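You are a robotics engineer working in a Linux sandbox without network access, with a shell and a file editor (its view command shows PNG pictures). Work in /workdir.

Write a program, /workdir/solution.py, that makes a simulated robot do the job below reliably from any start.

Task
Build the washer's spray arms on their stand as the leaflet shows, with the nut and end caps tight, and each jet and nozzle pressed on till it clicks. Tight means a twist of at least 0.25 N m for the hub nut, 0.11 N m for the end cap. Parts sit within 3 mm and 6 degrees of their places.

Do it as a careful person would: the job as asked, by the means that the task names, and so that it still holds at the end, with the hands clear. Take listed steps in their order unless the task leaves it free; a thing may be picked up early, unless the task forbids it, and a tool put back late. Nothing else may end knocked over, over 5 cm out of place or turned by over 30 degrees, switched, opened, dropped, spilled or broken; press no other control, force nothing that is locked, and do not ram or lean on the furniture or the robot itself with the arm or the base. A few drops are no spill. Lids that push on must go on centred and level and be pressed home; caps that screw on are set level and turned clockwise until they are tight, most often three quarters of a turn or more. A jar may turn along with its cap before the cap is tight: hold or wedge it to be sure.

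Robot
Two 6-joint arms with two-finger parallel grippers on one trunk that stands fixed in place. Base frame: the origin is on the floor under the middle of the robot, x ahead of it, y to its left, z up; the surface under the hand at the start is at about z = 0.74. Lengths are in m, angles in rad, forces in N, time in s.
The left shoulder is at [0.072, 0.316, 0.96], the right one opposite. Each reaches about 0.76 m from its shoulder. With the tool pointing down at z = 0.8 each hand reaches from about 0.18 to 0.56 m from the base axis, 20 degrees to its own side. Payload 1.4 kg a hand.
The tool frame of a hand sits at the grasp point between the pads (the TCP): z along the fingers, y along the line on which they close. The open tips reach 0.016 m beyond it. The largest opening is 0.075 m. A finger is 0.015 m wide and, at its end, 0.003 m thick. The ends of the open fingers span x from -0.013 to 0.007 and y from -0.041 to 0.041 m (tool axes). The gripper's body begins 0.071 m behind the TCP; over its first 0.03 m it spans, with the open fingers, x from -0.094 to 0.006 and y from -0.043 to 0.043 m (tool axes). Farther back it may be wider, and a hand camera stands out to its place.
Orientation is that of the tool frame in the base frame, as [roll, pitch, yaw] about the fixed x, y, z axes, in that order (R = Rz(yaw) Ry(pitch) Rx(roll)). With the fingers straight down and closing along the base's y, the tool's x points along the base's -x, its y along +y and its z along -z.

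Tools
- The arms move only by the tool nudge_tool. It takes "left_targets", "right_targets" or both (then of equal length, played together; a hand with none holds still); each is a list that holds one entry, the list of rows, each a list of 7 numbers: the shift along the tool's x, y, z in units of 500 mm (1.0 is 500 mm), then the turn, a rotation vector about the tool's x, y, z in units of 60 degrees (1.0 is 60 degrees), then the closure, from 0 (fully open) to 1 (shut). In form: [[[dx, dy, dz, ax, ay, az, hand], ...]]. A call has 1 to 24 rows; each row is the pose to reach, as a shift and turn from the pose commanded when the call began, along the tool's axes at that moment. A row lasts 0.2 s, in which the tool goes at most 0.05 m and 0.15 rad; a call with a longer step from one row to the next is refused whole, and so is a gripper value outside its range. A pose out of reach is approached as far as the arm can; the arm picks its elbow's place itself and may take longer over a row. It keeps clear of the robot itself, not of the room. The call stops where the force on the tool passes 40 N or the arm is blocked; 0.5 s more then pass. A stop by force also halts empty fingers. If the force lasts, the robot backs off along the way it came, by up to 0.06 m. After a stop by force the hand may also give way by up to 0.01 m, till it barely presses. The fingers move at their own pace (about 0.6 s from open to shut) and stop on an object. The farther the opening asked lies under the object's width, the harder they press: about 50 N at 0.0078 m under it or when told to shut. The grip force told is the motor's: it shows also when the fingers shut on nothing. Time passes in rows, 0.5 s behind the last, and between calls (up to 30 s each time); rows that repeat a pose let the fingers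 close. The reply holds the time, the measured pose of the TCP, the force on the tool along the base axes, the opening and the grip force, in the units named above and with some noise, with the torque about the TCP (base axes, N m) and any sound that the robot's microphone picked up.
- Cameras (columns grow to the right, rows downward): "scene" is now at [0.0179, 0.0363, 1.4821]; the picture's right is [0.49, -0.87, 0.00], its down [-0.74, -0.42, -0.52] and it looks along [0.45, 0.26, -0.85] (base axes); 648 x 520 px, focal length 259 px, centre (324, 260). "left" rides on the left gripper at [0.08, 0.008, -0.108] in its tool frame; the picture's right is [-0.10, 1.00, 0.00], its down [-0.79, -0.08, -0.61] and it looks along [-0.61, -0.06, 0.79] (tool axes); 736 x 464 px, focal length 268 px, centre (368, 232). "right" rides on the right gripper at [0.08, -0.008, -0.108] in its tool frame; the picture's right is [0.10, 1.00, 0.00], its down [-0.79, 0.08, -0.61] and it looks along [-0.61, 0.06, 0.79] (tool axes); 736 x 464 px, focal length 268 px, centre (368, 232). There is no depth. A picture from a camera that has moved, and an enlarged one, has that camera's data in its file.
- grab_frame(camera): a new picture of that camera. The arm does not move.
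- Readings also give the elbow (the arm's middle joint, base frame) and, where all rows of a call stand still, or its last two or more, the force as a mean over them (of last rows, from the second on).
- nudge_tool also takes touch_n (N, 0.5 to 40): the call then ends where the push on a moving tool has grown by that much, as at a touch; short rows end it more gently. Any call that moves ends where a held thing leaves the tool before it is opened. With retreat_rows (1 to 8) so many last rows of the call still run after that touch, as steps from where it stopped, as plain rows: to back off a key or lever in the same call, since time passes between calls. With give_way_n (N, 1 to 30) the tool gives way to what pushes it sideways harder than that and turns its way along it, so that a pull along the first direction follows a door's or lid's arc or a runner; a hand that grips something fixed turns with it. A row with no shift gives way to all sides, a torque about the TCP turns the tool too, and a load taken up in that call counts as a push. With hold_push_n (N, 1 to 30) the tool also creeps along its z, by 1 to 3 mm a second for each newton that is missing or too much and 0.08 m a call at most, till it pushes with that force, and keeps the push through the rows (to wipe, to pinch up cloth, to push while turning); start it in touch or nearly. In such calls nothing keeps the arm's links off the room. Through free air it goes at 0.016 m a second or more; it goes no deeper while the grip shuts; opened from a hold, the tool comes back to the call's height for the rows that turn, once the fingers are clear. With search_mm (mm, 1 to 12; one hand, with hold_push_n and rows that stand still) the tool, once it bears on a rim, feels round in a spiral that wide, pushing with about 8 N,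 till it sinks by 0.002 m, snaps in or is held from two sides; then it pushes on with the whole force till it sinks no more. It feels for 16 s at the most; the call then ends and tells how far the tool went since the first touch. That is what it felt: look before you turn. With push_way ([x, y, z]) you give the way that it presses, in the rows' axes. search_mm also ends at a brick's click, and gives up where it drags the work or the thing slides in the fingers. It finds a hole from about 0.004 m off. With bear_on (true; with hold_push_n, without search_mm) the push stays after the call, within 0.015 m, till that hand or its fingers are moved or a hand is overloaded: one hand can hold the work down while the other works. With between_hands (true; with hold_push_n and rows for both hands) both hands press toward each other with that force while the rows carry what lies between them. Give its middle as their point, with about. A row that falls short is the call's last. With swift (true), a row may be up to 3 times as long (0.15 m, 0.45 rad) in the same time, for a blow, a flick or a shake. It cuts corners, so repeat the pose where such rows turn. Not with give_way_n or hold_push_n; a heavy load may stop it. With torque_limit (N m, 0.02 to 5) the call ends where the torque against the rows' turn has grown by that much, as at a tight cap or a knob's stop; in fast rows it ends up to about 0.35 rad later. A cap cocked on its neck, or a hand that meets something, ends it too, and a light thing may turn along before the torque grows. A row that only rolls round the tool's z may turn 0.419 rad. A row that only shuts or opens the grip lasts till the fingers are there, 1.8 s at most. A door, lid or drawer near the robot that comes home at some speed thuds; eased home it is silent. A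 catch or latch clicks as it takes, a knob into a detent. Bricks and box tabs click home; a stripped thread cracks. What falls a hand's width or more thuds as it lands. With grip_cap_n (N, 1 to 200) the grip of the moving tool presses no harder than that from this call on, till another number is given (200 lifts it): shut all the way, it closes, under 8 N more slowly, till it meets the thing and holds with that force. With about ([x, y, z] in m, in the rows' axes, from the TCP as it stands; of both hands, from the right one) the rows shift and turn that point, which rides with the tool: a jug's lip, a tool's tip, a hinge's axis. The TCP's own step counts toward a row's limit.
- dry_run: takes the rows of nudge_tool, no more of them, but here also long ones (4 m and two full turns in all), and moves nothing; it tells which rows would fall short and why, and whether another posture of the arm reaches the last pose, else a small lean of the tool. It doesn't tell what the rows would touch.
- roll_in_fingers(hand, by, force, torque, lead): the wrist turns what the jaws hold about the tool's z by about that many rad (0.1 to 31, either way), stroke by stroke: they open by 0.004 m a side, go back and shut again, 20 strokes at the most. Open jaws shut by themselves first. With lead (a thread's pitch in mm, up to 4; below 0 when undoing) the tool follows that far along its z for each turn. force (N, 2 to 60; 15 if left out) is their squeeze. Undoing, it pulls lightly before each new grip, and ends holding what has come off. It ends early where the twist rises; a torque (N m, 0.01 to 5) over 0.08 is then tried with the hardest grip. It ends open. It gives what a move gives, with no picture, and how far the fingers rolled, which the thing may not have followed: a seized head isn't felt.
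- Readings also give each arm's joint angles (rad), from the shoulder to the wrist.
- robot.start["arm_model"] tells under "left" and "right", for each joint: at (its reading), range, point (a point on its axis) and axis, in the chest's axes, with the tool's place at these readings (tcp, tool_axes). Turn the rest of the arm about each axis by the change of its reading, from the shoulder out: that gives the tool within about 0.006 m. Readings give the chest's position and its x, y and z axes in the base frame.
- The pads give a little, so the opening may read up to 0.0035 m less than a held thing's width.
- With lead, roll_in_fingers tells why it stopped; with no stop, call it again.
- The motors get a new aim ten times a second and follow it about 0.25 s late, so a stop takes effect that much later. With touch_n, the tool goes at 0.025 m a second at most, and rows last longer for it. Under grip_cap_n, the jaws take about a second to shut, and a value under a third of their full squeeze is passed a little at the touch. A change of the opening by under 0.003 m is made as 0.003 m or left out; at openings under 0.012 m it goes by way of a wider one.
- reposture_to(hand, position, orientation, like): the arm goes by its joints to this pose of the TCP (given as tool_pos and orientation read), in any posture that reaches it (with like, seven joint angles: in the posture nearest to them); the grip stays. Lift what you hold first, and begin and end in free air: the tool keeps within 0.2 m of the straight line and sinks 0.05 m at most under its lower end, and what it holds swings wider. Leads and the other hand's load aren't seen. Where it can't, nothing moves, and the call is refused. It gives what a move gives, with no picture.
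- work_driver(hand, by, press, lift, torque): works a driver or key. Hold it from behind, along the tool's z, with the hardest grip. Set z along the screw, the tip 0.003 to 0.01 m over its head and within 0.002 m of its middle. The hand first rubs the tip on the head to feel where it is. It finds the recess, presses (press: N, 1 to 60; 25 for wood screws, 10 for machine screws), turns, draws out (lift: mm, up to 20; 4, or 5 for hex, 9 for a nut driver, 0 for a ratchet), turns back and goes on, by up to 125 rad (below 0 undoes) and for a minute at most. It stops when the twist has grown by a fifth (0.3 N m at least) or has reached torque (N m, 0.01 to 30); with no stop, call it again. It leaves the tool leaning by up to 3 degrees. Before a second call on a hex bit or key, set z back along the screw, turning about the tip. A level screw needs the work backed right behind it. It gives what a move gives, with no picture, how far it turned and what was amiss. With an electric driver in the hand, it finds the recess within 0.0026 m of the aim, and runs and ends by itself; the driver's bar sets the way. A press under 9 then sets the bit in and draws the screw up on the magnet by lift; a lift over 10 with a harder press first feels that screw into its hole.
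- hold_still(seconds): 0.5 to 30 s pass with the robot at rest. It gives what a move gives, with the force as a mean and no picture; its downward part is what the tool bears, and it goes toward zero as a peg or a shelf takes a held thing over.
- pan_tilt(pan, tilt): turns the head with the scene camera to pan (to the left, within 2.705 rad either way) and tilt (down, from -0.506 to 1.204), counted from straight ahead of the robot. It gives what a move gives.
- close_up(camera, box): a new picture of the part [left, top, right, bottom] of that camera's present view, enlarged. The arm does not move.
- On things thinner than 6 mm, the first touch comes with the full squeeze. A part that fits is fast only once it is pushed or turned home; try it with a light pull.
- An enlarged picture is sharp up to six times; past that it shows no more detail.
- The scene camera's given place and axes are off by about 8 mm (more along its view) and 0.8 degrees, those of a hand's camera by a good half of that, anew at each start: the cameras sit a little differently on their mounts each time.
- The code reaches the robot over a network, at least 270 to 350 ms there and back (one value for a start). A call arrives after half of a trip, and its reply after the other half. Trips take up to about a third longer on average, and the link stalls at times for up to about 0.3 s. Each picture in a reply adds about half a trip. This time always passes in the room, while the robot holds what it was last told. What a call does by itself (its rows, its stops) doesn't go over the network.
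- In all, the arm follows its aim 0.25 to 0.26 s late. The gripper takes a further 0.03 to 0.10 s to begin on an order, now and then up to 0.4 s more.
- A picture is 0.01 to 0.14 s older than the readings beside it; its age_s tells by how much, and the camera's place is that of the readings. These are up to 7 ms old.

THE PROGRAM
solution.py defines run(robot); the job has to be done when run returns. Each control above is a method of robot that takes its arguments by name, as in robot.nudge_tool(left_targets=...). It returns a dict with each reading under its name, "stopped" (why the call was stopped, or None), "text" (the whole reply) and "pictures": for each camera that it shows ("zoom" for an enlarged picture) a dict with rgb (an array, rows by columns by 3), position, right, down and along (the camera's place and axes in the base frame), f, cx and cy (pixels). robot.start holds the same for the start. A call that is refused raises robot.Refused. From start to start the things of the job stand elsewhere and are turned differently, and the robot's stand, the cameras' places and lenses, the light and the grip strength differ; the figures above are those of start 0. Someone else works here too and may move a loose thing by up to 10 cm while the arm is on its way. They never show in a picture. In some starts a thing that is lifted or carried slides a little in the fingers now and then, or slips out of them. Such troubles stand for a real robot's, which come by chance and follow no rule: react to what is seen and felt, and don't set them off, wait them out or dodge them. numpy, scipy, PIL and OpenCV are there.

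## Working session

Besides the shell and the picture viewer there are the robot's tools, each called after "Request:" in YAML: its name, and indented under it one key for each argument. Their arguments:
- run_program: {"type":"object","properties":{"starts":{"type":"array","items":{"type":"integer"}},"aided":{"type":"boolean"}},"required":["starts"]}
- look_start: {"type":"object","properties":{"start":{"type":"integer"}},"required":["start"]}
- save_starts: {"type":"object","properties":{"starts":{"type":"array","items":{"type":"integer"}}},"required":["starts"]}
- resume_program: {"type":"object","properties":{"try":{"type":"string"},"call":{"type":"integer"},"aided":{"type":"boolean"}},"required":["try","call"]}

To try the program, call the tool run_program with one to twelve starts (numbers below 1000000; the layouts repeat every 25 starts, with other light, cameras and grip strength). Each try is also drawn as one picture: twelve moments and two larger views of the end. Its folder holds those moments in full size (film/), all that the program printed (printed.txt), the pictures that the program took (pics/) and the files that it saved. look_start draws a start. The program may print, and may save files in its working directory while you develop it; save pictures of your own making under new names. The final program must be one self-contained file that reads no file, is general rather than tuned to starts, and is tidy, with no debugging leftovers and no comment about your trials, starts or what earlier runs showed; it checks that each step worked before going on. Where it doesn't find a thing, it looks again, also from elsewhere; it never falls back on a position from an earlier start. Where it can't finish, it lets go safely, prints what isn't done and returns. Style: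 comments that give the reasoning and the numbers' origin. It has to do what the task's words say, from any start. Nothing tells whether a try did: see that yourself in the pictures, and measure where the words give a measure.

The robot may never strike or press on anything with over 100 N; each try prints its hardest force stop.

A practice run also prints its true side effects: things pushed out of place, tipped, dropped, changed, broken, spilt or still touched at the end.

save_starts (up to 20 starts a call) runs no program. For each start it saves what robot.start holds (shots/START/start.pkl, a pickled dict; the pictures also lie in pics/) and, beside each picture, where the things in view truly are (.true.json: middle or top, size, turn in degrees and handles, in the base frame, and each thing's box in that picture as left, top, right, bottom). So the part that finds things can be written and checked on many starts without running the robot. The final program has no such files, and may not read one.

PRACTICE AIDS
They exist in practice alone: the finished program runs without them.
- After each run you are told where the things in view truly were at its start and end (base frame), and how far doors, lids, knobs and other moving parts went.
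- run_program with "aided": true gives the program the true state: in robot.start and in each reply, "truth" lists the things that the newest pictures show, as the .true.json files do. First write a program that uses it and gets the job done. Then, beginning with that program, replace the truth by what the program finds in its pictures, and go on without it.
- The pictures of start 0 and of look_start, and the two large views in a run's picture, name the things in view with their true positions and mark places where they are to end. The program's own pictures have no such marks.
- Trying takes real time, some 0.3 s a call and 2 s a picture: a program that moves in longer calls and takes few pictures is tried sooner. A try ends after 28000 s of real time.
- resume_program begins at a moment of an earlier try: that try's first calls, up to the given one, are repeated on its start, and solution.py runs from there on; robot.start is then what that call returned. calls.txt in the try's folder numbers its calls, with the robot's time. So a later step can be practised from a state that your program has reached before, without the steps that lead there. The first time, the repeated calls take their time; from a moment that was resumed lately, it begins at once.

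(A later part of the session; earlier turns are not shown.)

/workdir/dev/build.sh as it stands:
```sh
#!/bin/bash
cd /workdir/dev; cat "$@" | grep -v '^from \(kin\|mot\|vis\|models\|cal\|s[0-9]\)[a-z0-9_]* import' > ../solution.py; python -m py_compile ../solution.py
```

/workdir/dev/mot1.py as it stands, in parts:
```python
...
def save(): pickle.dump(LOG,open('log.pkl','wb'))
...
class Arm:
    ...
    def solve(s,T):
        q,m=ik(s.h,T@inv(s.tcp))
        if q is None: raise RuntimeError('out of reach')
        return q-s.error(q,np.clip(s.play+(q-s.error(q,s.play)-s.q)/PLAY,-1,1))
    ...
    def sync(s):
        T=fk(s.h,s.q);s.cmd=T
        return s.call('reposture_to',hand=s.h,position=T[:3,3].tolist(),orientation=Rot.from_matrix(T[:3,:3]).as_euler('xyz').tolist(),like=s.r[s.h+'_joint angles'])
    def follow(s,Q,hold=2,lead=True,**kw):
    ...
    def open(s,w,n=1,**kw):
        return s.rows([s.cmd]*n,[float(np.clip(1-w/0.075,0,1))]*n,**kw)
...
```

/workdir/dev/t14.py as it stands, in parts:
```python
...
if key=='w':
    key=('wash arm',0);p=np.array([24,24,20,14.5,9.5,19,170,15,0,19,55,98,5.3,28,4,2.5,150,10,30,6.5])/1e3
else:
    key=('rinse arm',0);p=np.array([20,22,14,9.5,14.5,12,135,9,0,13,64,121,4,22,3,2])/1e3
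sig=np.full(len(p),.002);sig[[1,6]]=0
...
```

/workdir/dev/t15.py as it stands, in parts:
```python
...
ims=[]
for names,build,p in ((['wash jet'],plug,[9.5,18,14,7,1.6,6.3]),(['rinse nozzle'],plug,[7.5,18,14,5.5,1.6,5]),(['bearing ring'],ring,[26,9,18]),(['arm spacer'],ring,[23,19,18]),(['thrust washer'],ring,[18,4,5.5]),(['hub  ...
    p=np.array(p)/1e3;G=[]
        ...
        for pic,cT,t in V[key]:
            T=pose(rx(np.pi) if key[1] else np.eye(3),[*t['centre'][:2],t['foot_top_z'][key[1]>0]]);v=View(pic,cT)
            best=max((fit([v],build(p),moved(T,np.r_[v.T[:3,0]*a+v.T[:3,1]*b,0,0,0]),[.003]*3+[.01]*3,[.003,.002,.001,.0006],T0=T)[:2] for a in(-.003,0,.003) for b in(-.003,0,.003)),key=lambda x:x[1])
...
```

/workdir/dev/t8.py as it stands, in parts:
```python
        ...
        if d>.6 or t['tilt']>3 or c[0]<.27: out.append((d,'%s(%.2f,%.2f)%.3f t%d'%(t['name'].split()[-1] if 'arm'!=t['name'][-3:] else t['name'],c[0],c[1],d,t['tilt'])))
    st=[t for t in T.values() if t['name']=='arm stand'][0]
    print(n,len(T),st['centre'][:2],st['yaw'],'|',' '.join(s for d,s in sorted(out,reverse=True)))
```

View /workdir/pics/a.png

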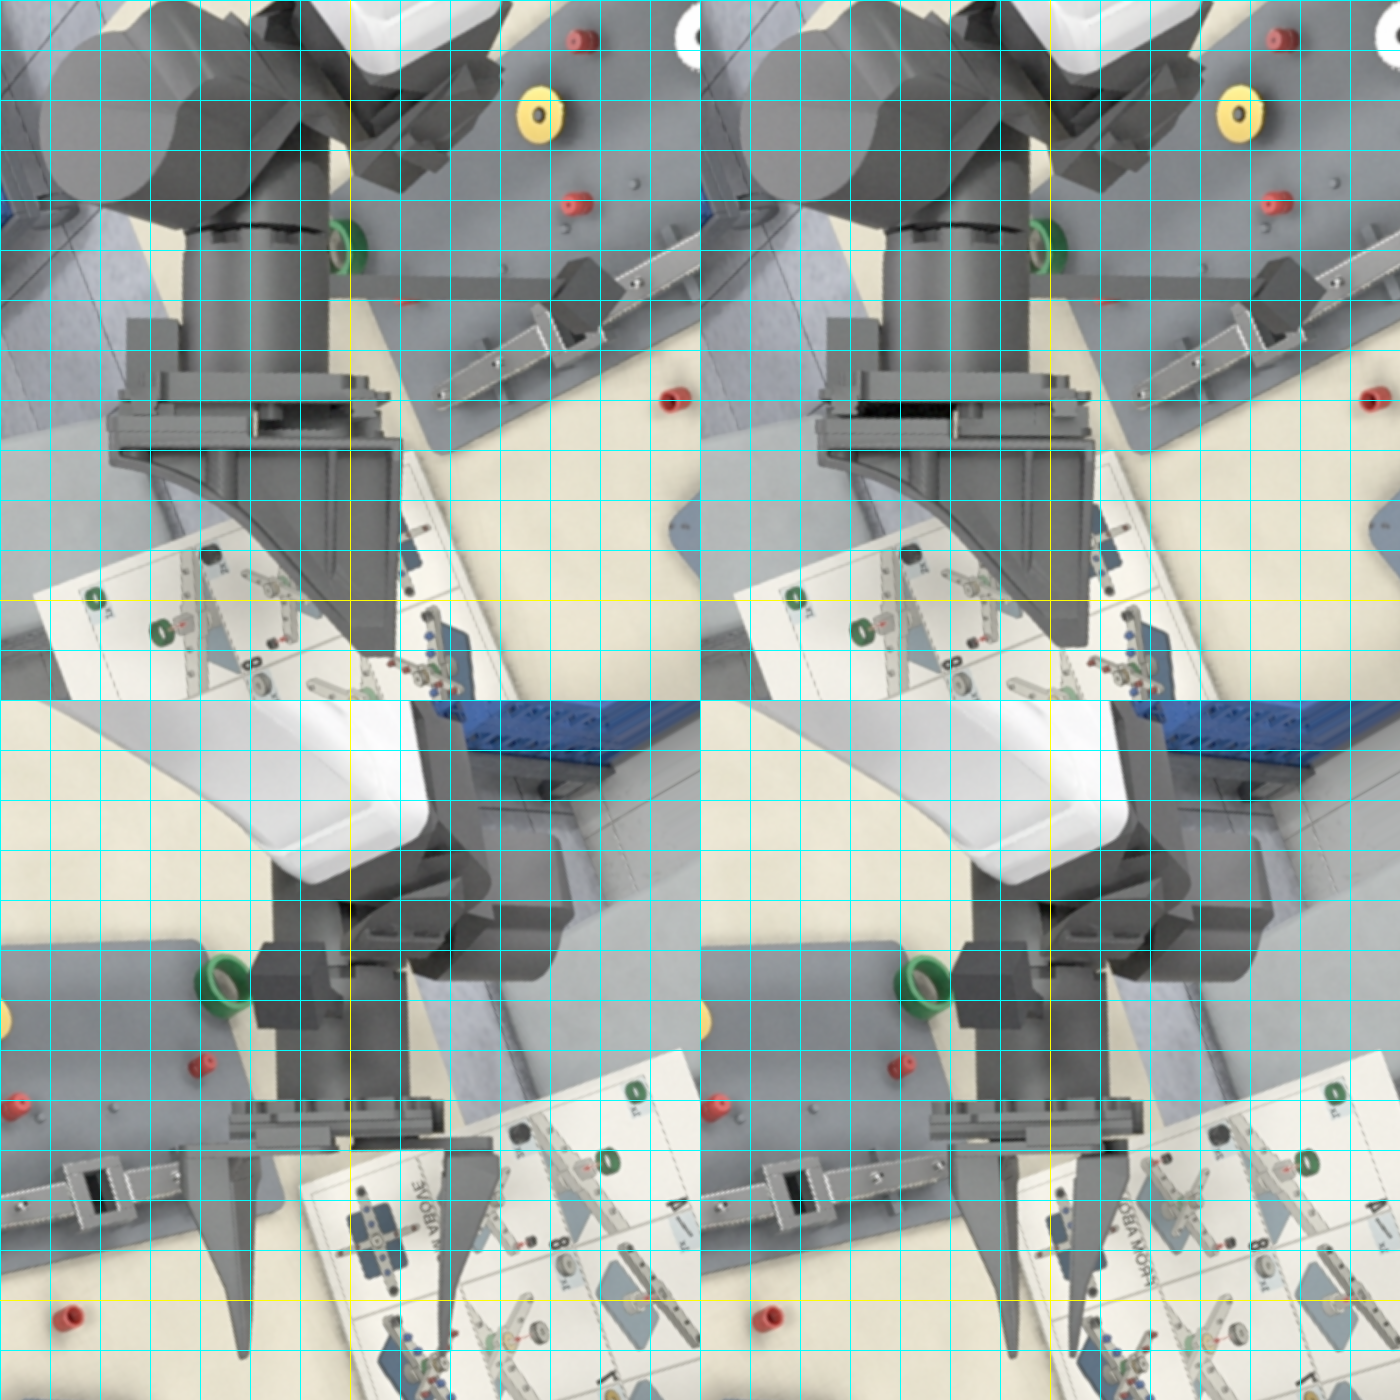

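```bash
cd /workdir/dev
mkdir -p ../src; cd ../src
cat > a_geo.py <<'E'
import itertools

import cv2
import numpy as np
from scipy.spatial import ConvexHull
from scipy.spatial.transform import Rotation

MM, DEG = 1e-3, np.pi / 180
UP = np.array([0., 0., 1.])
TABLE = 0.74


class Trouble(Exception):
    """A step did not work out; the caller looks again and retries, or gives up."""


# ---------------------------------------------------------------- geometry

def turn(axis, angle):
    """Rotation matrices about x, y or z (0, 1, 2); the angle may be an array."""
    i, j = (axis + 1) % 3, (axis + 2) % 3
    R = np.zeros(np.shape(angle) + (3, 3))
    R[..., axis, axis] = 1
    R[..., i, i] = R[..., j, j] = np.cos(angle)
    R[..., j, i] = np.sin(angle)
    R[..., i, j] = -np.sin(angle)
    return R


def rx(angle): return turn(0, angle)
def ry(angle): return turn(1, angle)
def rz(angle): return turn(2, angle)
def rotm(vector): return Rotation.from_rotvec(vector).as_matrix()
def rotvec(R): return Rotation.from_matrix(R).as_rotvec()
def norm(v): return np.linalg.norm(v, axis=-1)
def unit(v): return v / np.maximum(norm(v), 1e-12)[..., None]
def angle_between(a, b): return np.arccos(np.clip(np.sum(unit(a) * unit(b), -1), -1, 1))
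def heading_of(v): return np.arctan2(v[..., 1], v[..., 0])


def pose(R=np.eye(3), p=(0, 0, 0)):
    """4 x 4 poses from rotations and positions, which may be stacks."""
    T = np.zeros(np.broadcast_shapes(np.shape(R)[:-2], np.shape(p)[:-1]) + (4, 4))
    T[..., :3, :3], T[..., :3, 3], T[..., 3, 3] = R, p, 1
    return T


def inv(T):
    R = np.swapaxes(T[..., :3, :3], -1, -2)
    return pose(R, -(R @ T[..., :3, 3:])[..., 0])


def apply(T, X):
    """Points carried by one pose, or rows of points by a stack of poses."""
    origin = T[:3, 3] if T.ndim == 2 else T[..., None, :3, 3]
    return np.asarray(X) @ np.swapaxes(T[..., :3, :3], -1, -2) + origin


def shift(T, d): return pose(T[..., :3, :3], T[..., :3, 3] + d)
def moved(T, x): return pose(rotm(x[3:]) @ T[:3, :3], T[:3, 3] + x[:3])
def diff(T, T0): return np.r_[T[:3, 3] - T0[:3, 3], rotvec(T[:3, :3] @ T0[:3, :3].T)]
def blend(A, B, s): return moved(A, s * diff(B, A))


def steps(A, B, length, angle):
    """Poses from behind A up to B, in steps no longer than these."""
    d = diff(B, A)
    n = int(max(norm(d[:3]) / length, norm(d[3:]) / angle)) + 1
    return [moved(A, d * (i + 1) / n) for i in range(n)]


def stiffness(R, shifts, turns):
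    """Weight matrix of a pose that is known to these spreads along the axes R."""
    W = np.kron(np.eye(2), R)
    return W @ np.diag(np.r_[np.ones(3) * shifts, np.ones(3) * turns] ** -2.) @ W.T

E
cat > b_vis.py <<'E'
from a_geo import *
# ---------------------------------------------------------------- shapes

CREASE, OUTLINE, HOLE = range(3)


class Solid:
    """A convex piece. Its edges show as the outline, and where it folds by more than `crease`."""

    def __init__(self, points, crease=0.5, weight=1.):
        hull = ConvexHull(points)
        self.points, self.weight = points[hull.vertices], weight
        self.planes = np.unique(hull.equations.round(6), axis=0)
        normals = hull.equations[:, :3]
        face, corner = np.divmod(np.arange(3 * len(normals)), 3)
        other = hull.neighbors.ravel()
        fold = angle_between(normals[face], normals[other])
        keep = (face < other) & (fold > 2e-3)
        face, corner = face[keep], corner[keep]
        self.a, self.b = (points[hull.simplices[face, (corner + k) % 3]] for k in (1, 2))
        self.n1, self.n2, self.sharp = normals[face], normals[other[keep]], fold[keep] > crease

    def edges(self, eye):
        """Both ends, the outward direction and the sort of each edge that faces the eye."""
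        f1, f2 = (np.sum((eye - self.a) * n, 1) > 0 for n in (self.n1, self.n2))
        k = (f1 != f2) | (f1 & f2 & self.sharp)
        return self.a[k], self.b[k], (self.n1 + self.n2)[k], np.where(f1 != f2, OUTLINE, CREASE)[k]

    def hides(self, X, eye):
        """Which lines of sight pass through the piece (shrunk by 0.2 mm, to spare its own skin)."""
        near = X @ self.planes[:, :3].T + self.planes[:, 3] + 0.2 * MM
        far = self.planes[:, :3] @ eye + self.planes[:, 3] + 0.2 * MM
        t = near / np.where(np.abs(near - far) < 1e-12, 1e-12, near - far)
        enter = np.where(near > 0, np.where(far > 0, 2, t), 0).max(1)
        leave = np.where((far > 0) & (near <= 0), t, 1).min(1)
        return enter < leave


class Hole:
    """The rim of a hole in a level face that looks up (facing 1) or down (-1); darker within."""

    def __init__(self, points, facing=1, weight=2.):
        self.points, self.facing, self.weight = points, facing, weight

    def edges(self, eye):
        a, b = self.points, np.roll(self.points, -1, 0)
        k = unit(eye - a)[:, 2] * self.facing > 0.15
        return a[k], b[k], (a.mean(0) - (a + b) / 2)[k], np.full(k.sum(), HOLE)

    def hides(self, X, eye):
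        return np.zeros(len(X), bool)


# The builders take millimetres.
def circle(r, z, x=0., n=32):
    a = np.arange(n) * 2 * np.pi / n
    return np.c_[x + r * np.cos(a), r * np.sin(a), np.full(n, z)] * MM


def oblong(a, b, z, r=0.):
    """A rectangle of half sides a and b, its corners rounded by r."""
    t = np.linspace(0, np.pi / 2, 6 if r else 1)
    return np.vstack([np.c_[sx * (a - r) + r * np.cos(t + k * np.pi / 2),
                            sy * (b - r) + r * np.sin(t + k * np.pi / 2), np.full(len(t), z)]
                      for k, (sx, sy) in enumerate(((1, 1), (-1, 1), (-1, -1), (1, -1)))]) * MM


def lathe(*profile, x=0., n=32, **looks):
    return Solid(np.vstack([circle(r, z, x, n) for r, z in profile]), **looks)


def stack(*layers, **looks):
    return Solid(np.vstack(layers), **looks)


# ---------------------------------------------------------------- pictures

def camera_pose(picture):
    axes = np.c_[picture['right'], picture['down'], picture['along']]
    return pose(rotm(rotvec(axes)), picture['position'])


class View:
    """A picture with its camera's pose, and the shapes known to stand in the way."""

    def __init__(self, image, f, centre, T, hiders=(), valid=None):
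        self.image, self.f, self.centre, self.T = image, f, np.asarray(centre), T
        self.hiders, self.size = list(hiders), np.array(image.shape[1::-1])
        self.valid = np.ones(image.shape[:2], np.uint8) if valid is None else valid

    @classmethod
    def of(cls, picture, T, hiders=()):
        image = cv2.GaussianBlur(np.asarray(picture['rgb'], np.float32), (0, 0), 0.7)
        return cls(image, picture['f'], (picture['cx'] - 0.5, picture['cy'] - 0.5), T, hiders)

    @property
    def eye(self):
        return self.T[:3, 3]

    def project(self, X):
        c = apply(inv(self.T), X)
        return c[..., :2] / np.maximum(c[..., 2:], 1e-3) * self.f + self.centre

    def ray(self, uv):
        uv = (np.asarray(uv, float) - self.centre) / self.f
        return np.concatenate([uv, np.ones_like(uv[..., :1])], -1) @ self.T[:3, :3].T

    def on_level(self, uv, z):
        d = self.ray(uv)
        return self.eye + d * (z - self.eye[2]) / d[..., 2:]

    def shows(self, uv):
        inside = np.all((uv > 2) & (uv < self.size - 3), -1)
        u, v = np.moveaxis(np.clip(uv, 0, self.size - 1).astype(int), -1, 0)
        return inside & (self.valid[v, u] > 0)

    def patch(self, X, half, grain):
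        """What a camera at the same place would show if aimed at X, with `grain` metres a pixel."""
        along = unit(X - self.eye)
        down = unit(np.cross(along, self.T[:3, 0]))
        R = np.c_[np.cross(down, along), down, along]
        f, n = norm(X - self.eye) / grain, 2 * int(half / grain) + 1
        lens = lambda f, c: np.array([[f, 0, c[0]], [0, f, c[1]], [0, 0, 1]])
        H = lens(self.f, self.centre) @ self.T[:3, :3].T @ R @ np.linalg.inv(lens(f, (n // 2, n // 2)))
        smooth = cv2.GaussianBlur(self.image, (0, 0), 0.55 * self.f / f / (along @ self.T[:3, 2]))
        flags = cv2.INTER_LINEAR | cv2.WARP_INVERSE_MAP
        image = cv2.warpPerspective(smooth, H, (n, n), flags=flags, borderMode=cv2.BORDER_REPLICATE)
        valid = cv2.erode(cv2.warpPerspective(self.valid, H, (n, n), flags=flags), np.ones((5, 5)))
        return View(image, f, (n // 2, n // 2), pose(R, self.eye), self.hiders, valid)


def sample(image, uv):
    m = uv.astype(np.float32).reshape(-1, uv.shape[-2], 2)
    out = cv2.remap(image, m[..., 0], m[..., 1], cv2.INTER_LINEAR, borderMode=cv2.BORDER_REPLICATE)
    return out.reshape(uv.shape[:-1] + image.shape[2:])


def visible_edges(shape, T, view, count):
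    """Points spread over the edges that the view should show: on the shape, in the picture,
    the outward normal there, and the sort of edge."""
    eye = apply(inv(T), view.eye)
    edges = [piece.edges(eye) for piece in shape]
    owner = np.repeat(np.arange(len(shape)), [len(e[0]) for e in edges])
    a, b, out, sort = (np.concatenate(column) for column in zip(*edges))
    if not len(a):
        return a, a[:, :2], a[:, :2], sort
    seen = norm(np.cross(b - a, unit(a - eye))) / norm(a - eye)
    length = np.r_[0, np.cumsum(seen * np.array([piece.weight for piece in shape])[owner])]
    at = (np.arange(count) + 0.5) / count * length[-1]
    k = np.searchsorted(length, at) - 1
    X = a[k] + (b - a)[k] * ((at - length[k]) / np.diff(length)[k])[:, None]
    W = apply(T, X)
    uv = view.project(W)
    along, outward = (view.project(apply(T, X + 1e-4 * unit(d[k]))) - uv for d in (b - a, out))
    normal = unit(along[:, ::-1] * [1, -1])
    normal[np.sum(normal * outward, 1) < 0] *= -1
    ok = view.shows(uv) & ((W - view.eye) @ view.T[:3, 2] > 0.02)
    for i, piece in enumerate(shape):
        test = ok & (owner[k] != i)
        ok[test] = ~piece.hides(X[test], eye)
    for other, place in view.hiders:
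        there, from_there = apply(inv(place), W), apply(inv(place), view.eye)
        for piece in other:
            ok[ok] = ~piece.hides(there[ok], from_there)
    return X[ok], uv[ok], normal[ok], sort[k][ok]


def gradient(image):
    return [cv2.Sobel(image, cv2.CV_32F, *d, scale=1 / 8) for d in ((1, 0), (0, 1))]


class Search:
    """Slides a shape's edges over a patch and rates how well their directions agree with the
    picture's, from 0 for chance to 1. Contrast counts only up to a few grey levels a pixel,
    so dim edges weigh as much as highlights. `tint` mixes the colours so that the part is
    brighter than its ground; then its outline has a known sign, as the rim of a hole has."""

    def __init__(self, patch, tint=None, floor=1.5):
        self.patch, self.tinted = patch, tint is not None
        gx, gy = gradient(patch.image)
        power = (gx * gx + gy * gy).mean(2) + floor ** 2
        fields = [((gx * gx - gy * gy).mean(2) / power, 2 * (gx * gy).mean(2) / power)]
        for mix in (tint if self.tinted else (0, 0, 0), (1 / 3,) * 3):
            x, y = gx @ np.float32(mix), gy @ np.float32(mix)
            size = -np.sqrt(x * x + y * y + floor ** 2)
            fields.append((x / size, y / size))
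        self.fields = [np.dstack(f) * patch.valid[..., None] for f in fields]

    def map(self, shape, T, reach, count=160):
        """The rating for each shift by up to `reach` pixels."""
        _, uv, normal, sort = visible_edges(shape, T, self.patch, count)
        if not self.tinted:
            sort = np.where(sort == OUTLINE, CREASE, sort)
        doubled = np.c_[normal[:, 0] ** 2 - normal[:, 1] ** 2, 2 * normal.prod(1)]
        weights = np.where(sort[:, None] == CREASE, doubled, normal).astype(np.float32)
        fields = [np.pad(f, ((reach,) * 2, (reach,) * 2, (0, 0))) for f in self.fields]
        n = 2 * reach + 1
        total = np.zeros((n, n), np.float32)
        for (u, v), w, s in zip(np.rint(uv).astype(int), weights, sort):
            total += fields[s][v:v + n, u:u + n] @ w
        return total / max(len(uv), count / 8)

    def best(self, shape, T, reach):
        """The best rating within `reach` metres across the line of sight, and its pose."""
        view, middle = self.patch, T[:3, 3]
        distance = norm(middle - view.eye)
        pixels = int(reach * view.f / distance)
        rating = self.map(shape, T, pixels)
        v, u = np.unravel_index(rating.argmax(), rating.shape)
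        ray = unit(view.ray(view.project(middle) + [u - pixels, v - pixels]))
        return rating.max(), pose(T[:3, :3], view.eye + distance * ray)


def nearest_edges(view, uv, normal, sort, reach, tint):
    """The sharpest edge within `reach` pixels across each point, nearer ones preferred;
    and its strength in grey levels a pixel."""
    step = max(0.5, reach / 16)
    d = np.arange(-reach - 2 * step, reach + 2.01 * step, step)
    line = uv[:, None] + d[:, None] * normal[:, None]
    aside = max(1, step) * normal[:, None, ::-1] * [-1, 1]
    profile = sum(sample(view.image, line + k * aside) for k in (-1, 0, 1)) / 3
    drop = (profile[:, :-2] - profile[:, 2:]) / 2 / min(step, 1.5)
    slope = norm(drop) / np.sqrt(3)
    slope[sort == HOLE] = np.maximum(drop[sort == HOLE].mean(2), 0)
    if tint is not None:
        slope[sort == OUTLINE] = np.maximum(drop[sort == OUTLINE] @ tint, 0)
    d, mid = d[2:-2], slope[:, 1:-1]
    peak = (mid >= slope[:, :-2]) & (mid > slope[:, 2:])
    k = np.where(peak, np.sqrt(mid) * np.exp(-0.7 * (d / reach) ** 2), 0).argmax(1)
    rows = np.arange(len(k))
    left, top, right = (slope[rows, k + i] for i in range(3))
    fine = np.clip(0.5 * (left - right) / np.minimum(left - 2 * top + right, -1e-6), -0.5, 0.5)
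    return uv + (d[k] + step * fine)[:, None] * normal, np.where(peak[rows, k], top, 0)


def refine(views, shape, T, expected, prior, reaches, tint=None, count=300):
    """Pulls the pose on to the pictures' edges, with an ever shorter reach (Gauss-Newton,
    with outliers weighed down). Gives the pose, the share of edge points met, and the
    pose's weight matrix."""
    H, share = prior, 0.
    for reach in reaches:
        found = []
        for view in views:
            X, uv, normal, sort = visible_edges(shape, T, view, count)
            if len(X) >= 8:
                pixels = max(2., reach * view.f / norm(apply(T, X.mean(0)) - view.eye))
                at, slope = nearest_edges(view, uv, normal, sort, pixels, tint)
                found.append((view, X, at, normal, np.clip(slope - 0.5, 0, 1), pixels))
        for tolerance in (0.6, 0.4, 0.25, 0.18) if found else ():
            H, pull, met = prior.copy(), -prior @ diff(T, expected), []
            for view, X, at, normal, trust, pixels in found:
                W = apply(T, X)
                miss = np.sum((at - view.project(W)) * normal, 1)
                c = apply(inv(view.T), W)
                g = np.c_[normal, -np.sum(normal * c[:, :2], 1) / c[:, 2]] * view.f / c[:, 2:]
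                g = g @ view.T[:3, :3].T
                J = np.c_[g, np.cross(W - T[:3, 3], g)]
                scale = max(0.5, pixels * tolerance)
                # Neighbouring points err alike, so a picture counts as 40 points at most.
                w = trust / (1 + (miss / scale) ** 2) ** 2 / scale ** 2 * min(1, 40 / len(miss))
                H += J.T @ (J * w[:, None])
                pull += J.T @ (miss * w)
                met.append((np.abs(miss) < max(1., 0.3 * pixels)) & (trust > 0.3))
            T, share = moved(T, np.linalg.solve(H, pull)), np.concatenate(met).mean()
    return T, share, H

E
cat > c_parts.py <<'E'
from b_vis import *
# ---------------------------------------------------------------- the kit
# Sizes are in mm, as measured in close-ups. A part's origin is the middle of its underside,
# z is its axis, and x runs along an arm or along the stand's plate.

class Kind:
    def __init__(self, name, shape, width, height, bite, tint=None, length=None):
        self.name, self.shape, self.tint = name, shape, tint
        self.width, self.height = width * MM, height * MM     # where the fingers take it
        self.bite = bite * MM                                 # fingertips above its underside
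        self.round = length is None
        self.radius = (width if self.round else length) / 2 * MM
        self.points = np.vstack([piece.points for piece in shape])


def blade(root, root_width, tip, tip_width, height, side):
    """One wing of a spray arm: tapered, round at its end, its edges filleted by 3 mm."""
    a, layers = np.linspace(-np.pi / 2, np.pi / 2, 10), []
    for z, inset in ((0, 3), (0.9, 0.9), (3, 0), (height - 3, 0), (height - 0.9, 0.9), (height, 3)):
        r, w = tip_width / 2 - inset, root_width / 2 - inset
        layers += [np.c_[tip - tip_width / 2 + r * np.cos(a), r * np.sin(a), np.full(len(a), z)],
                   [[root, w, z], [root, -w, z]]]
    return Solid(np.vstack(layers) * [side, 1, 1] * MM, crease=2, weight=0.4)


def spout(x, r, bore, foot, top):
    """A nipple or a threaded neck on an arm."""
    return [lathe((r, foot), (r, top - 1.2), (r - 1.2, top), x=x, n=20, crease=2),
            Hole(circle(bore, top, x, 20), weight=4)]


def plug(r):
    """A jet or a nozzle: a chamfered top with a small bore, and the socket underneath."""
    return [lathe((r, 0), (r, 14.6), (r - 2, 18)), Hole(circle(1.75, 18, n=16)),
            Hole(circle(r - 2.9 if r > 9 else r - 2.3, 0), -1, weight=1)]


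def hoop(r, bore, height):
    return [lathe((r, 0), (r, height)), Hole(circle(bore, height), weight=1), Hole(circle(bore, 0), -1, weight=1)]


JET_X, NECK_X, NOZZLE_X = (-98, -54.4, 54.4, 98), (-150.5, 150.5), (-121, -64, 64, 121)
BLUE, RED, GREEN, GOLD, DARK = (-.6, 0, .6), (.6, -.3, -.3), (-.6, .9, -.3), (.4, .2, -.6), (-1 / 3,) * 3

STAND = Kind('stand', [
    stack(oblong(100, 70, 2, 15), oblong(100, 70, 13, 15), oblong(99, 69, 14, 14), crease=2),
    lathe((25.2, 14), (25.2, 38)),
    stack(oblong(14, 9, 38), oblong(14, 9, 97), oblong(11.5, 6.5, 101), crease=1.2),
    lathe((4.9, 101), (4.9, 120), (3.4, 123), n=20, crease=2)], 18, 101, 60, length=245)
RING = Kind('bearing ring', hoop(26, 18, 8.6), 52, 8.6, 1.)
SPACER = Kind('spacer', hoop(23, 18, 19), 46, 19, 4., GREEN)
WASHER = Kind('thrust washer', hoop(18, 5.7, 4), 36, 4, -1.5, GOLD)
NUT = Kind('hub nut', [lathe((19, 0), (19, 18), (17, 20)), Hole(circle(5.15, 20), weight=4),
                       Hole(circle(5.15, 0), -1, weight=4)], 38, 20, 5.)
CAP = Kind('end cap', [lathe((14.1, 0), (14.1, 15.7), (12.8, 18.6), crease=0.8),
                       Hole(circle(10.5, 0), -1, weight=1)], 28, 18.6, 4.)
JET = Kind('jet', plug(9.5), 19, 18, 3.5, BLUE)
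NOZZLE = Kind('nozzle', plug(7.6), 15.2, 18, 3.5, RED)
WASH_ARM = Kind('wash arm', sum(
    [spout(x, 5, 2.55, 20, 28) for x in JET_X] + [spout(x, 9.7, 6.9, 20, 30) for x in NECK_X],
    [stack(oblong(24, 24, 0), oblong(24, 24, 20)), Hole(oblong(14.5, 9.6, 20)),
     blade(24, 37.7, 170, 30, 20, 1), blade(24, 37.7, 170, 30, 20, -1)]), 48, 20, 4., length=340)
RINSE_ARM = Kind('rinse arm', sum(
    [spout(x, 4, 2, 14, 22) for x in NOZZLE_X],
    [stack(oblong(21, 22, 0), oblong(21, 22, 14)), Hole(oblong(9.5, 14.6, 14)),
     blade(21, 24, 135, 18.5, 14, 1), blade(21, 24, 135, 18.5, 14, -1)]), 44, 14, 2.5, length=270)

E
cat > dbg.py <<'E'
from c_parts import *
import pickle,sys,time,glob
from PIL import Image
np.set_printoptions(precision=4,suppress=True,linewidth=180,legacy='1.25')
def mont(ims,out='/workdir/pics/a.png',cols=2,scale=1.0):
    ims=[Image.open(m) if isinstance(m,str) else Image.fromarray(np.clip(m,0,255).astype(np.uint8)) for m in ims]
    if scale!=1: ims=[m.resize((int(m.width*scale),int(m.height*scale)),Image.LANCZOS) for m in ims]
    w=max(m.width for m in ims);h=max(m.height for m in ims)
    W=Image.new('RGB',(w*cols,h*((len(ims)+cols-1)//cols)))
    for i,m in enumerate(ims): W.paste(m,((i%cols)*w,(i//cols)*h))
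    W.save(out)
def draw(view,items,count=600,text=''):
    im=np.clip(view.image,0,255).astype(np.uint8).copy()
    for k,(shape,T) in enumerate(items):
        for u in visible_edges(shape,T,view,count)[1]: im[int(round(u[1])),int(round(u[0]))]=[(255,0,255),(0,255,0),(255,255,0)][k%3]
    if text: cv2.putText(im,text,(3,13),0,.42,(0,0,0),3);cv2.putText(im,text,(3,13),0,.42,(255,255,255),1)
    return im
def mmdeg(x): return (np.asarray(x)*([1e3]*3+[57.3]*3)[:len(x)]).round(1)
KINDS={'bearing ring':RING,'wash arm':WASH_ARM,'arm spacer':SPACER,'rinse arm':RINSE_ARM,'thrust washer':WASHER,'hub nut':NUT,'end cap':CAP,'wash jet':JET,'rinse nozzle':NOZZLE,'arm stand':STAND}
E
cat > t1.py <<'E'
from dbg import *
V=pickle.load(open('../dev/views.pkl','rb'));ims=[]
for key,vs in V.items():
    K=KINDS[key[0]]
    for i,(pic,cT,t) in enumerate(vs):
        T0=pose(rx(np.pi) if key[1] else np.eye(3),[*t['centre'][:2],t['foot_top_z'][key[1]>0]]);v=View.of(pic,cT);t0=time.time()
        mid=np.array(t['centre']) if K.round else v.on_level(v.size/2,.775)
        S=Search(v.patch(mid,(K.radius if K.round else .08)+.018,.3*MM),K.tint)
        sc,T=S.best(K.shape,T0,.012);t1=time.time()
        T,share,H=refine([v],K.shape,T,T0,stiffness(np.eye(3),.005,.1 if K.round else .02),[.002,.0012,.0007,.0004],K.tint,300 if K.round else 900)
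        s2=S.map(K.shape,T,0)[0,0]
        print(key,round(sc,2),round(s2,2),round(share,2),mmdeg(diff(T,T0)),mmdeg(np.sqrt(np.diag(np.linalg.inv(H)))),round(t1-t0,2),round(time.time()-t1,2))
        if i%2==0: ims.append(draw(v.patch(mid,.03 if K.round else .06,(.2 if K.round else .4)*MM),[(K.shape,T)],500 if K.round else 1500))
mont(ims,cols=6)
E
python t1.py
```

```text
('bearing ring', 0) 0.95 0.97 0.71 [ 3.4  1.2 -1.1  0.3 -0.2 -0.1] [0.1 0.1 0.2 0.1 0.2 0.8] 0.02 0.01
('bearing ring', 0) 0.97 0.96 0.59 [ 2.5  1.5 -1.8  0.1 -0.1 -0.2] [0.4 0.1 0.1 0.1 0.1 1.4] 0.01 0.01
('bearing ring', 0) 0.91 0.97 0.77 [ 3.9  0.8 -1.6  0.3 -0.4  0.4] [0.2 0.1 0.1 0.1 0.1 0.8] 0.01 0.01
('wash arm', 0) 0.61 0.6 0.56 [ 0.9  0.6  0.4 -0.1 -0.3  0.1] [0.3 0.3 0.6 0.4 0.3 0.1] 0.07 0.02
('wash arm', 0) 0.51 0.51 0.51 [ 0.8 -0.5  0.4 -0.   0.1 -0.1] [0.5 0.2 0.3 0.3 0.2 0.1] 0.05 0.02
('wash arm', 0) 0.71 0.68 0.65 [ 0.   0.8 -0.7 -0.3  0.1 -0.2] [0.7 0.2 0.3 0.4 0.1 0.1] 0.03 0.02
('wash arm', 0) 0.68 0.75 0.7 [ 0.9  1.1 -2.6  0.   0.2 -0.2] [0.4 0.1 0.3 0.4 0.4 0.1] 0.04 0.02
('wash arm', 0) 0.66 0.76 0.74 [ 1.9 -0.2 -1.4  0.1  0.1 -0.2] [0.4 0.1 0.3 0.3 0.2 0.1] 0.04 0.02
('wash arm', 0) 0.45 0.26 0.32 [-0.6  4.1 -1.9 -0.1  0.  -0.3] [1.  0.3 0.2 0.4 0.1 0.2] 0.03 0.03
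('wash arm', 0) 0.57 0.68 0.67 [ 3.   0.2 -1.7  0.5 -0.  -0.5] [0.3 0.1 0.3 0.2 0.2 0.1] 0.04 0.02
('wash arm', 0) 0.49 0.51 0.55 [ 0.8  1.4 -2.4  0.3 -0.1 -0.1] [0.5 0.2 0.2 0.3 0.1 0.1] 0.04 0.02
('wash arm', 0) 0.57 0.68 0.72 [ 3.  -0.3 -1.6  0.1 -0.4 -0.3] [0.4 0.1 0.3 0.2 0.1 0.1] 0.03 0.02
('wash arm', 0) 0.49 0.78 0.72 [ 1.8  0.8 -3.9 -0.2 -0.1 -0.5] [0.4 0.2 0.2 0.2 0.1 0.1] 0.03 0.02
('wash arm', 0) 0.65 0.72 0.57 [-1.4 -0.3 -0.1  0.1  0.1 -0.2] [0.6 0.2 0.7 0.4 0.2 0.1] 0.03 0.02
('wash arm', 0) 0.58 0.79 0.6 [-1.7  1.1 -1.3  0.1 -0.5 -0.3] [0.7 0.2 0.5 0.4 0.1 0.1] 0.04 0.01
('end cap', 0) 0.79 0.82 0.64 [ 1.9  1.5  2.8  1.  -0.5 -0.1] [0.1 0.1 0.2 0.2 0.2 1.2] 0.01 0.01
('end cap', 0) 0.87 0.87 0.7 [ 2.5  0.5  1.   1.1 -0.8 -0.9] [0.1 0.2 0.3 0.2 0.2 1.5] 0.01 0.01
('end cap', 0) 0.88 0.85 0.79 [ 0.8  2.2 -0.7 -0.  -0.3 -1. ] [0.3 0.1 0.1 0.2 0.1 2.1] 0.01 0.01
('wash jet', 180) 0.99 0.99 0.87 [ 3.1  1.9 -1.   0.1  0.1 -1. ] [0.1 0.1 0.3 0.2 0.2 1.5] 0.01 0.01
('wash jet', 180) 0.99 0.99 0.74 [ 3.3  1.5 -0.8  0.3 -0.1 -1.1] [0.1 0.2 0.2 0.2 0.2 1.6] 0.01 0.01
('wash jet', 180) 0.96 0.97 0.68 [ 3.6  2.8 -1.6  0.5 -0.6  0.5] [0.3 0.1 0.2 0.2 0.2 2.3] 0.01 0.01
('wash jet', 0) 0.98 0.98 0.9 [ 2.   0.5 -0.1  0.1 -0.3 -0.2] [0.1 0.  0.3 0.2 0.2 1.5] 0.01 0.01
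('wash jet', 0) 0.96 0.96 0.9 [ 2.3  0.6 -0.3  0.6 -0.6 -0.3] [0.2 0.1 0.3 0.2 0.2 1.6] 0.01 0.01
('wash jet', 0) 0.87 0.88 0.88 [ 3.6  1.8 -2.4 -0.2 -0.4  1.3] [0.4 0.1 0.1 0.3 0.3 3.7] 0.01 0.01
('arm spacer', 0) 0.81 0.95 0.76 [-6.9 -1.5 -4.4 -0.1  0.1  1.6] [0.6 0.2 0.2 0.2 0.2 3. ] 0.01 0.01
('arm spacer', 0) 0.65 0.86 0.65 [-7.1 -3.7 -1.8 -0.1 -0.6 -0.6] [0.4 0.1 0.3 0.3 0.2 1.9] 0.01 0.01
('arm spacer', 0) 0.87 0.92 0.64 [-3.7 -1.3 -4.3  0.1 -0.6 -0.2] [0.5 0.1 0.2 0.2 0.2 2.2] 0.01 0.01
('rinse arm', 0) 0.71 0.77 0.82 [ 0.3 -2.5 -3.7 -1.3  0.4 -0.4] [0.5 0.2 0.4 0.4 0.5 0.1] 0.04 0.01
('rinse arm', 0) 0.58 0.56 0.61 [-2.7 -1.5 -2.2  0.3  0.6  0.2] [0.6 0.2 0.5 0.4 0.3 0.2] 0.04 0.02
('rinse arm', 0) 0.61 0.63 0.7 [-3.2 -4.2  3.1  0.3 -0.2 -0.3] [1.9 0.2 0.4 0.4 0.1 0.1] 0.04 0.03
('rinse arm', 0) 0.72 0.64 0.73 [-5.8 -1.6  0.1  0.2 -0.3 -0.3] [0.3 0.1 0.5 0.4 0.4 0.1] 0.04 0.02
('rinse arm', 0) 0.65 0.58 0.6 [-2.5 -1.3 -2.8  0.6 -0.  -0.2] [0.3 0.2 0.3 0.3 0.3 0.2] 0.04 0.02
('rinse arm', 0) 0.65 0.74 0.7 [-3.1 -3.5  1.9  0.3 -0.1 -0.3] [1.1 0.1 0.3 0.4 0.1 0.1] 0.04 0.02
('rinse arm', 0) 0.68 0.61 0.65 [-2.2 -1.8 -2.9 -0.1 -0.7 -0.7] [0.3 0.2 0.4 0.3 0.3 0.2] 0.03 0.02
('rinse arm', 0) 0.44 0.68 0.54 [-5.3 -3.   0.6  0.1  0.2 -0.2] [0.8 0.1 0.2 0.3 0.1 0. ] 0.03 0.02
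('rinse arm', 0) 0.6 0.74 0.62 [-4.7 -2.  -2.5  0.2  0.1 -0. ] [0.4 0.2 0.3 0.3 0.1 0.1] 0.03 0.02
('rinse arm', 0) 0.4 0.6 0.66 [-4.8 -2.3 -3.5 -0.2 -0.3 -0.5] [0.6 0.1 0.3 0.2 0.1 0.1] 0.04 0.02
('rinse arm', 0) 0.47 0.58 0.69 [-2.4 -0.9 -5.8 -0.1  0.2 -0.4] [0.3 0.2 0.4 0.3 0.1 0.1] 0.03 0.01
('rinse arm', 0) 0.45 0.5 0.59 [-4.8 -1.3 -2.2  0.5  0.4  0.2] [0.4 0.2 0.3 0.3 0.1 0.1] 0.03 0.02
('thrust washer', 0) 0.95 0.96 0.76 [-5.8 -0.7 -0.2  0.5  0.3  0.3] [0.1 0.  0.3 0.5 0.5 1. ] 0.01 0.01
('thrust washer', 0) 0.91 0.92 0.78 [-5.8 -0.2 -0.9 -0.4  0.9 -0.4] [0.2 0.1 0.3 0.3 0.2 1.3] 0.01 0.01
('thrust washer', 0) 0.91 0.92 0.91 [-7.2 -1.2  1.9  0.  -0.2  0.2] [0.7 0.2 0.2 0.1 0.1 2. ] 0.01 0.01
('hub nut', 0) 0.53 0.6 0.52 [-5.7  0.9  2.   1.4 -4.9  0.7] [0.1 0.1 0.3 0.4 0.3 1.7] 0.01 0.01
('hub nut', 0) 0.48 0.65 0.56 [-6.3  0.8  1.4  1.3 -2.9  0.1] [0.3 0.2 0.3 0.3 0.3 1.8] 0.01 0.01
('hub nut', 0) 0.47 0.61 0.56 [-6.3  1.4  0.8  0.  -2.9 -0.8] [0.4 0.1 0.2 0.3 0.2 1.8] 0.01 0.01
('rinse nozzle', 0) 0.83 0.85 0.86 [-5.2  0.9 -1.   0.3  0.  -0.6] [0.2 0.1 0.4 0.2 0.2 2.1] 0.01 0.01
('rinse nozzle', 0) 0.84 0.84 0.87 [-6.2  0.8 -0.4  0.3 -0.5 -0. ] [0.3 0.1 0.4 0.2 0.3 2.4] 0.01 0.01
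('rinse nozzle', 0) 0.8 0.82 0.87 [-8.7 -0.6  2.4 -0.2 -0.7  1.4] [0.4 0.2 0.1 0.2 0.3 3.2] 0.01 0.01
('rinse nozzle', 180) 0.96 0.96 0.78 [-2.4 -1.1 -4.  -0.3  0.5  1.1] [0.2 0.2 0.4 0.2 0.2 2.2] 0.01 0.01
('rinse nozzle', 180) 0.87 0.87 0.68 [-4.4 -3.6  1.2  0.2 -1.3 -1.8] [0.7 0.1 0.2 0.3 0.3 2.7] 0.01 0.01
('rinse nozzle', 180) 0.92 0.92 0.78 [-3.3 -2.2 -2.8  0.2 -0.2  1.1] [0.3 0.2 0.3 0.2 0.2 2.6] 0.01 0.01
```

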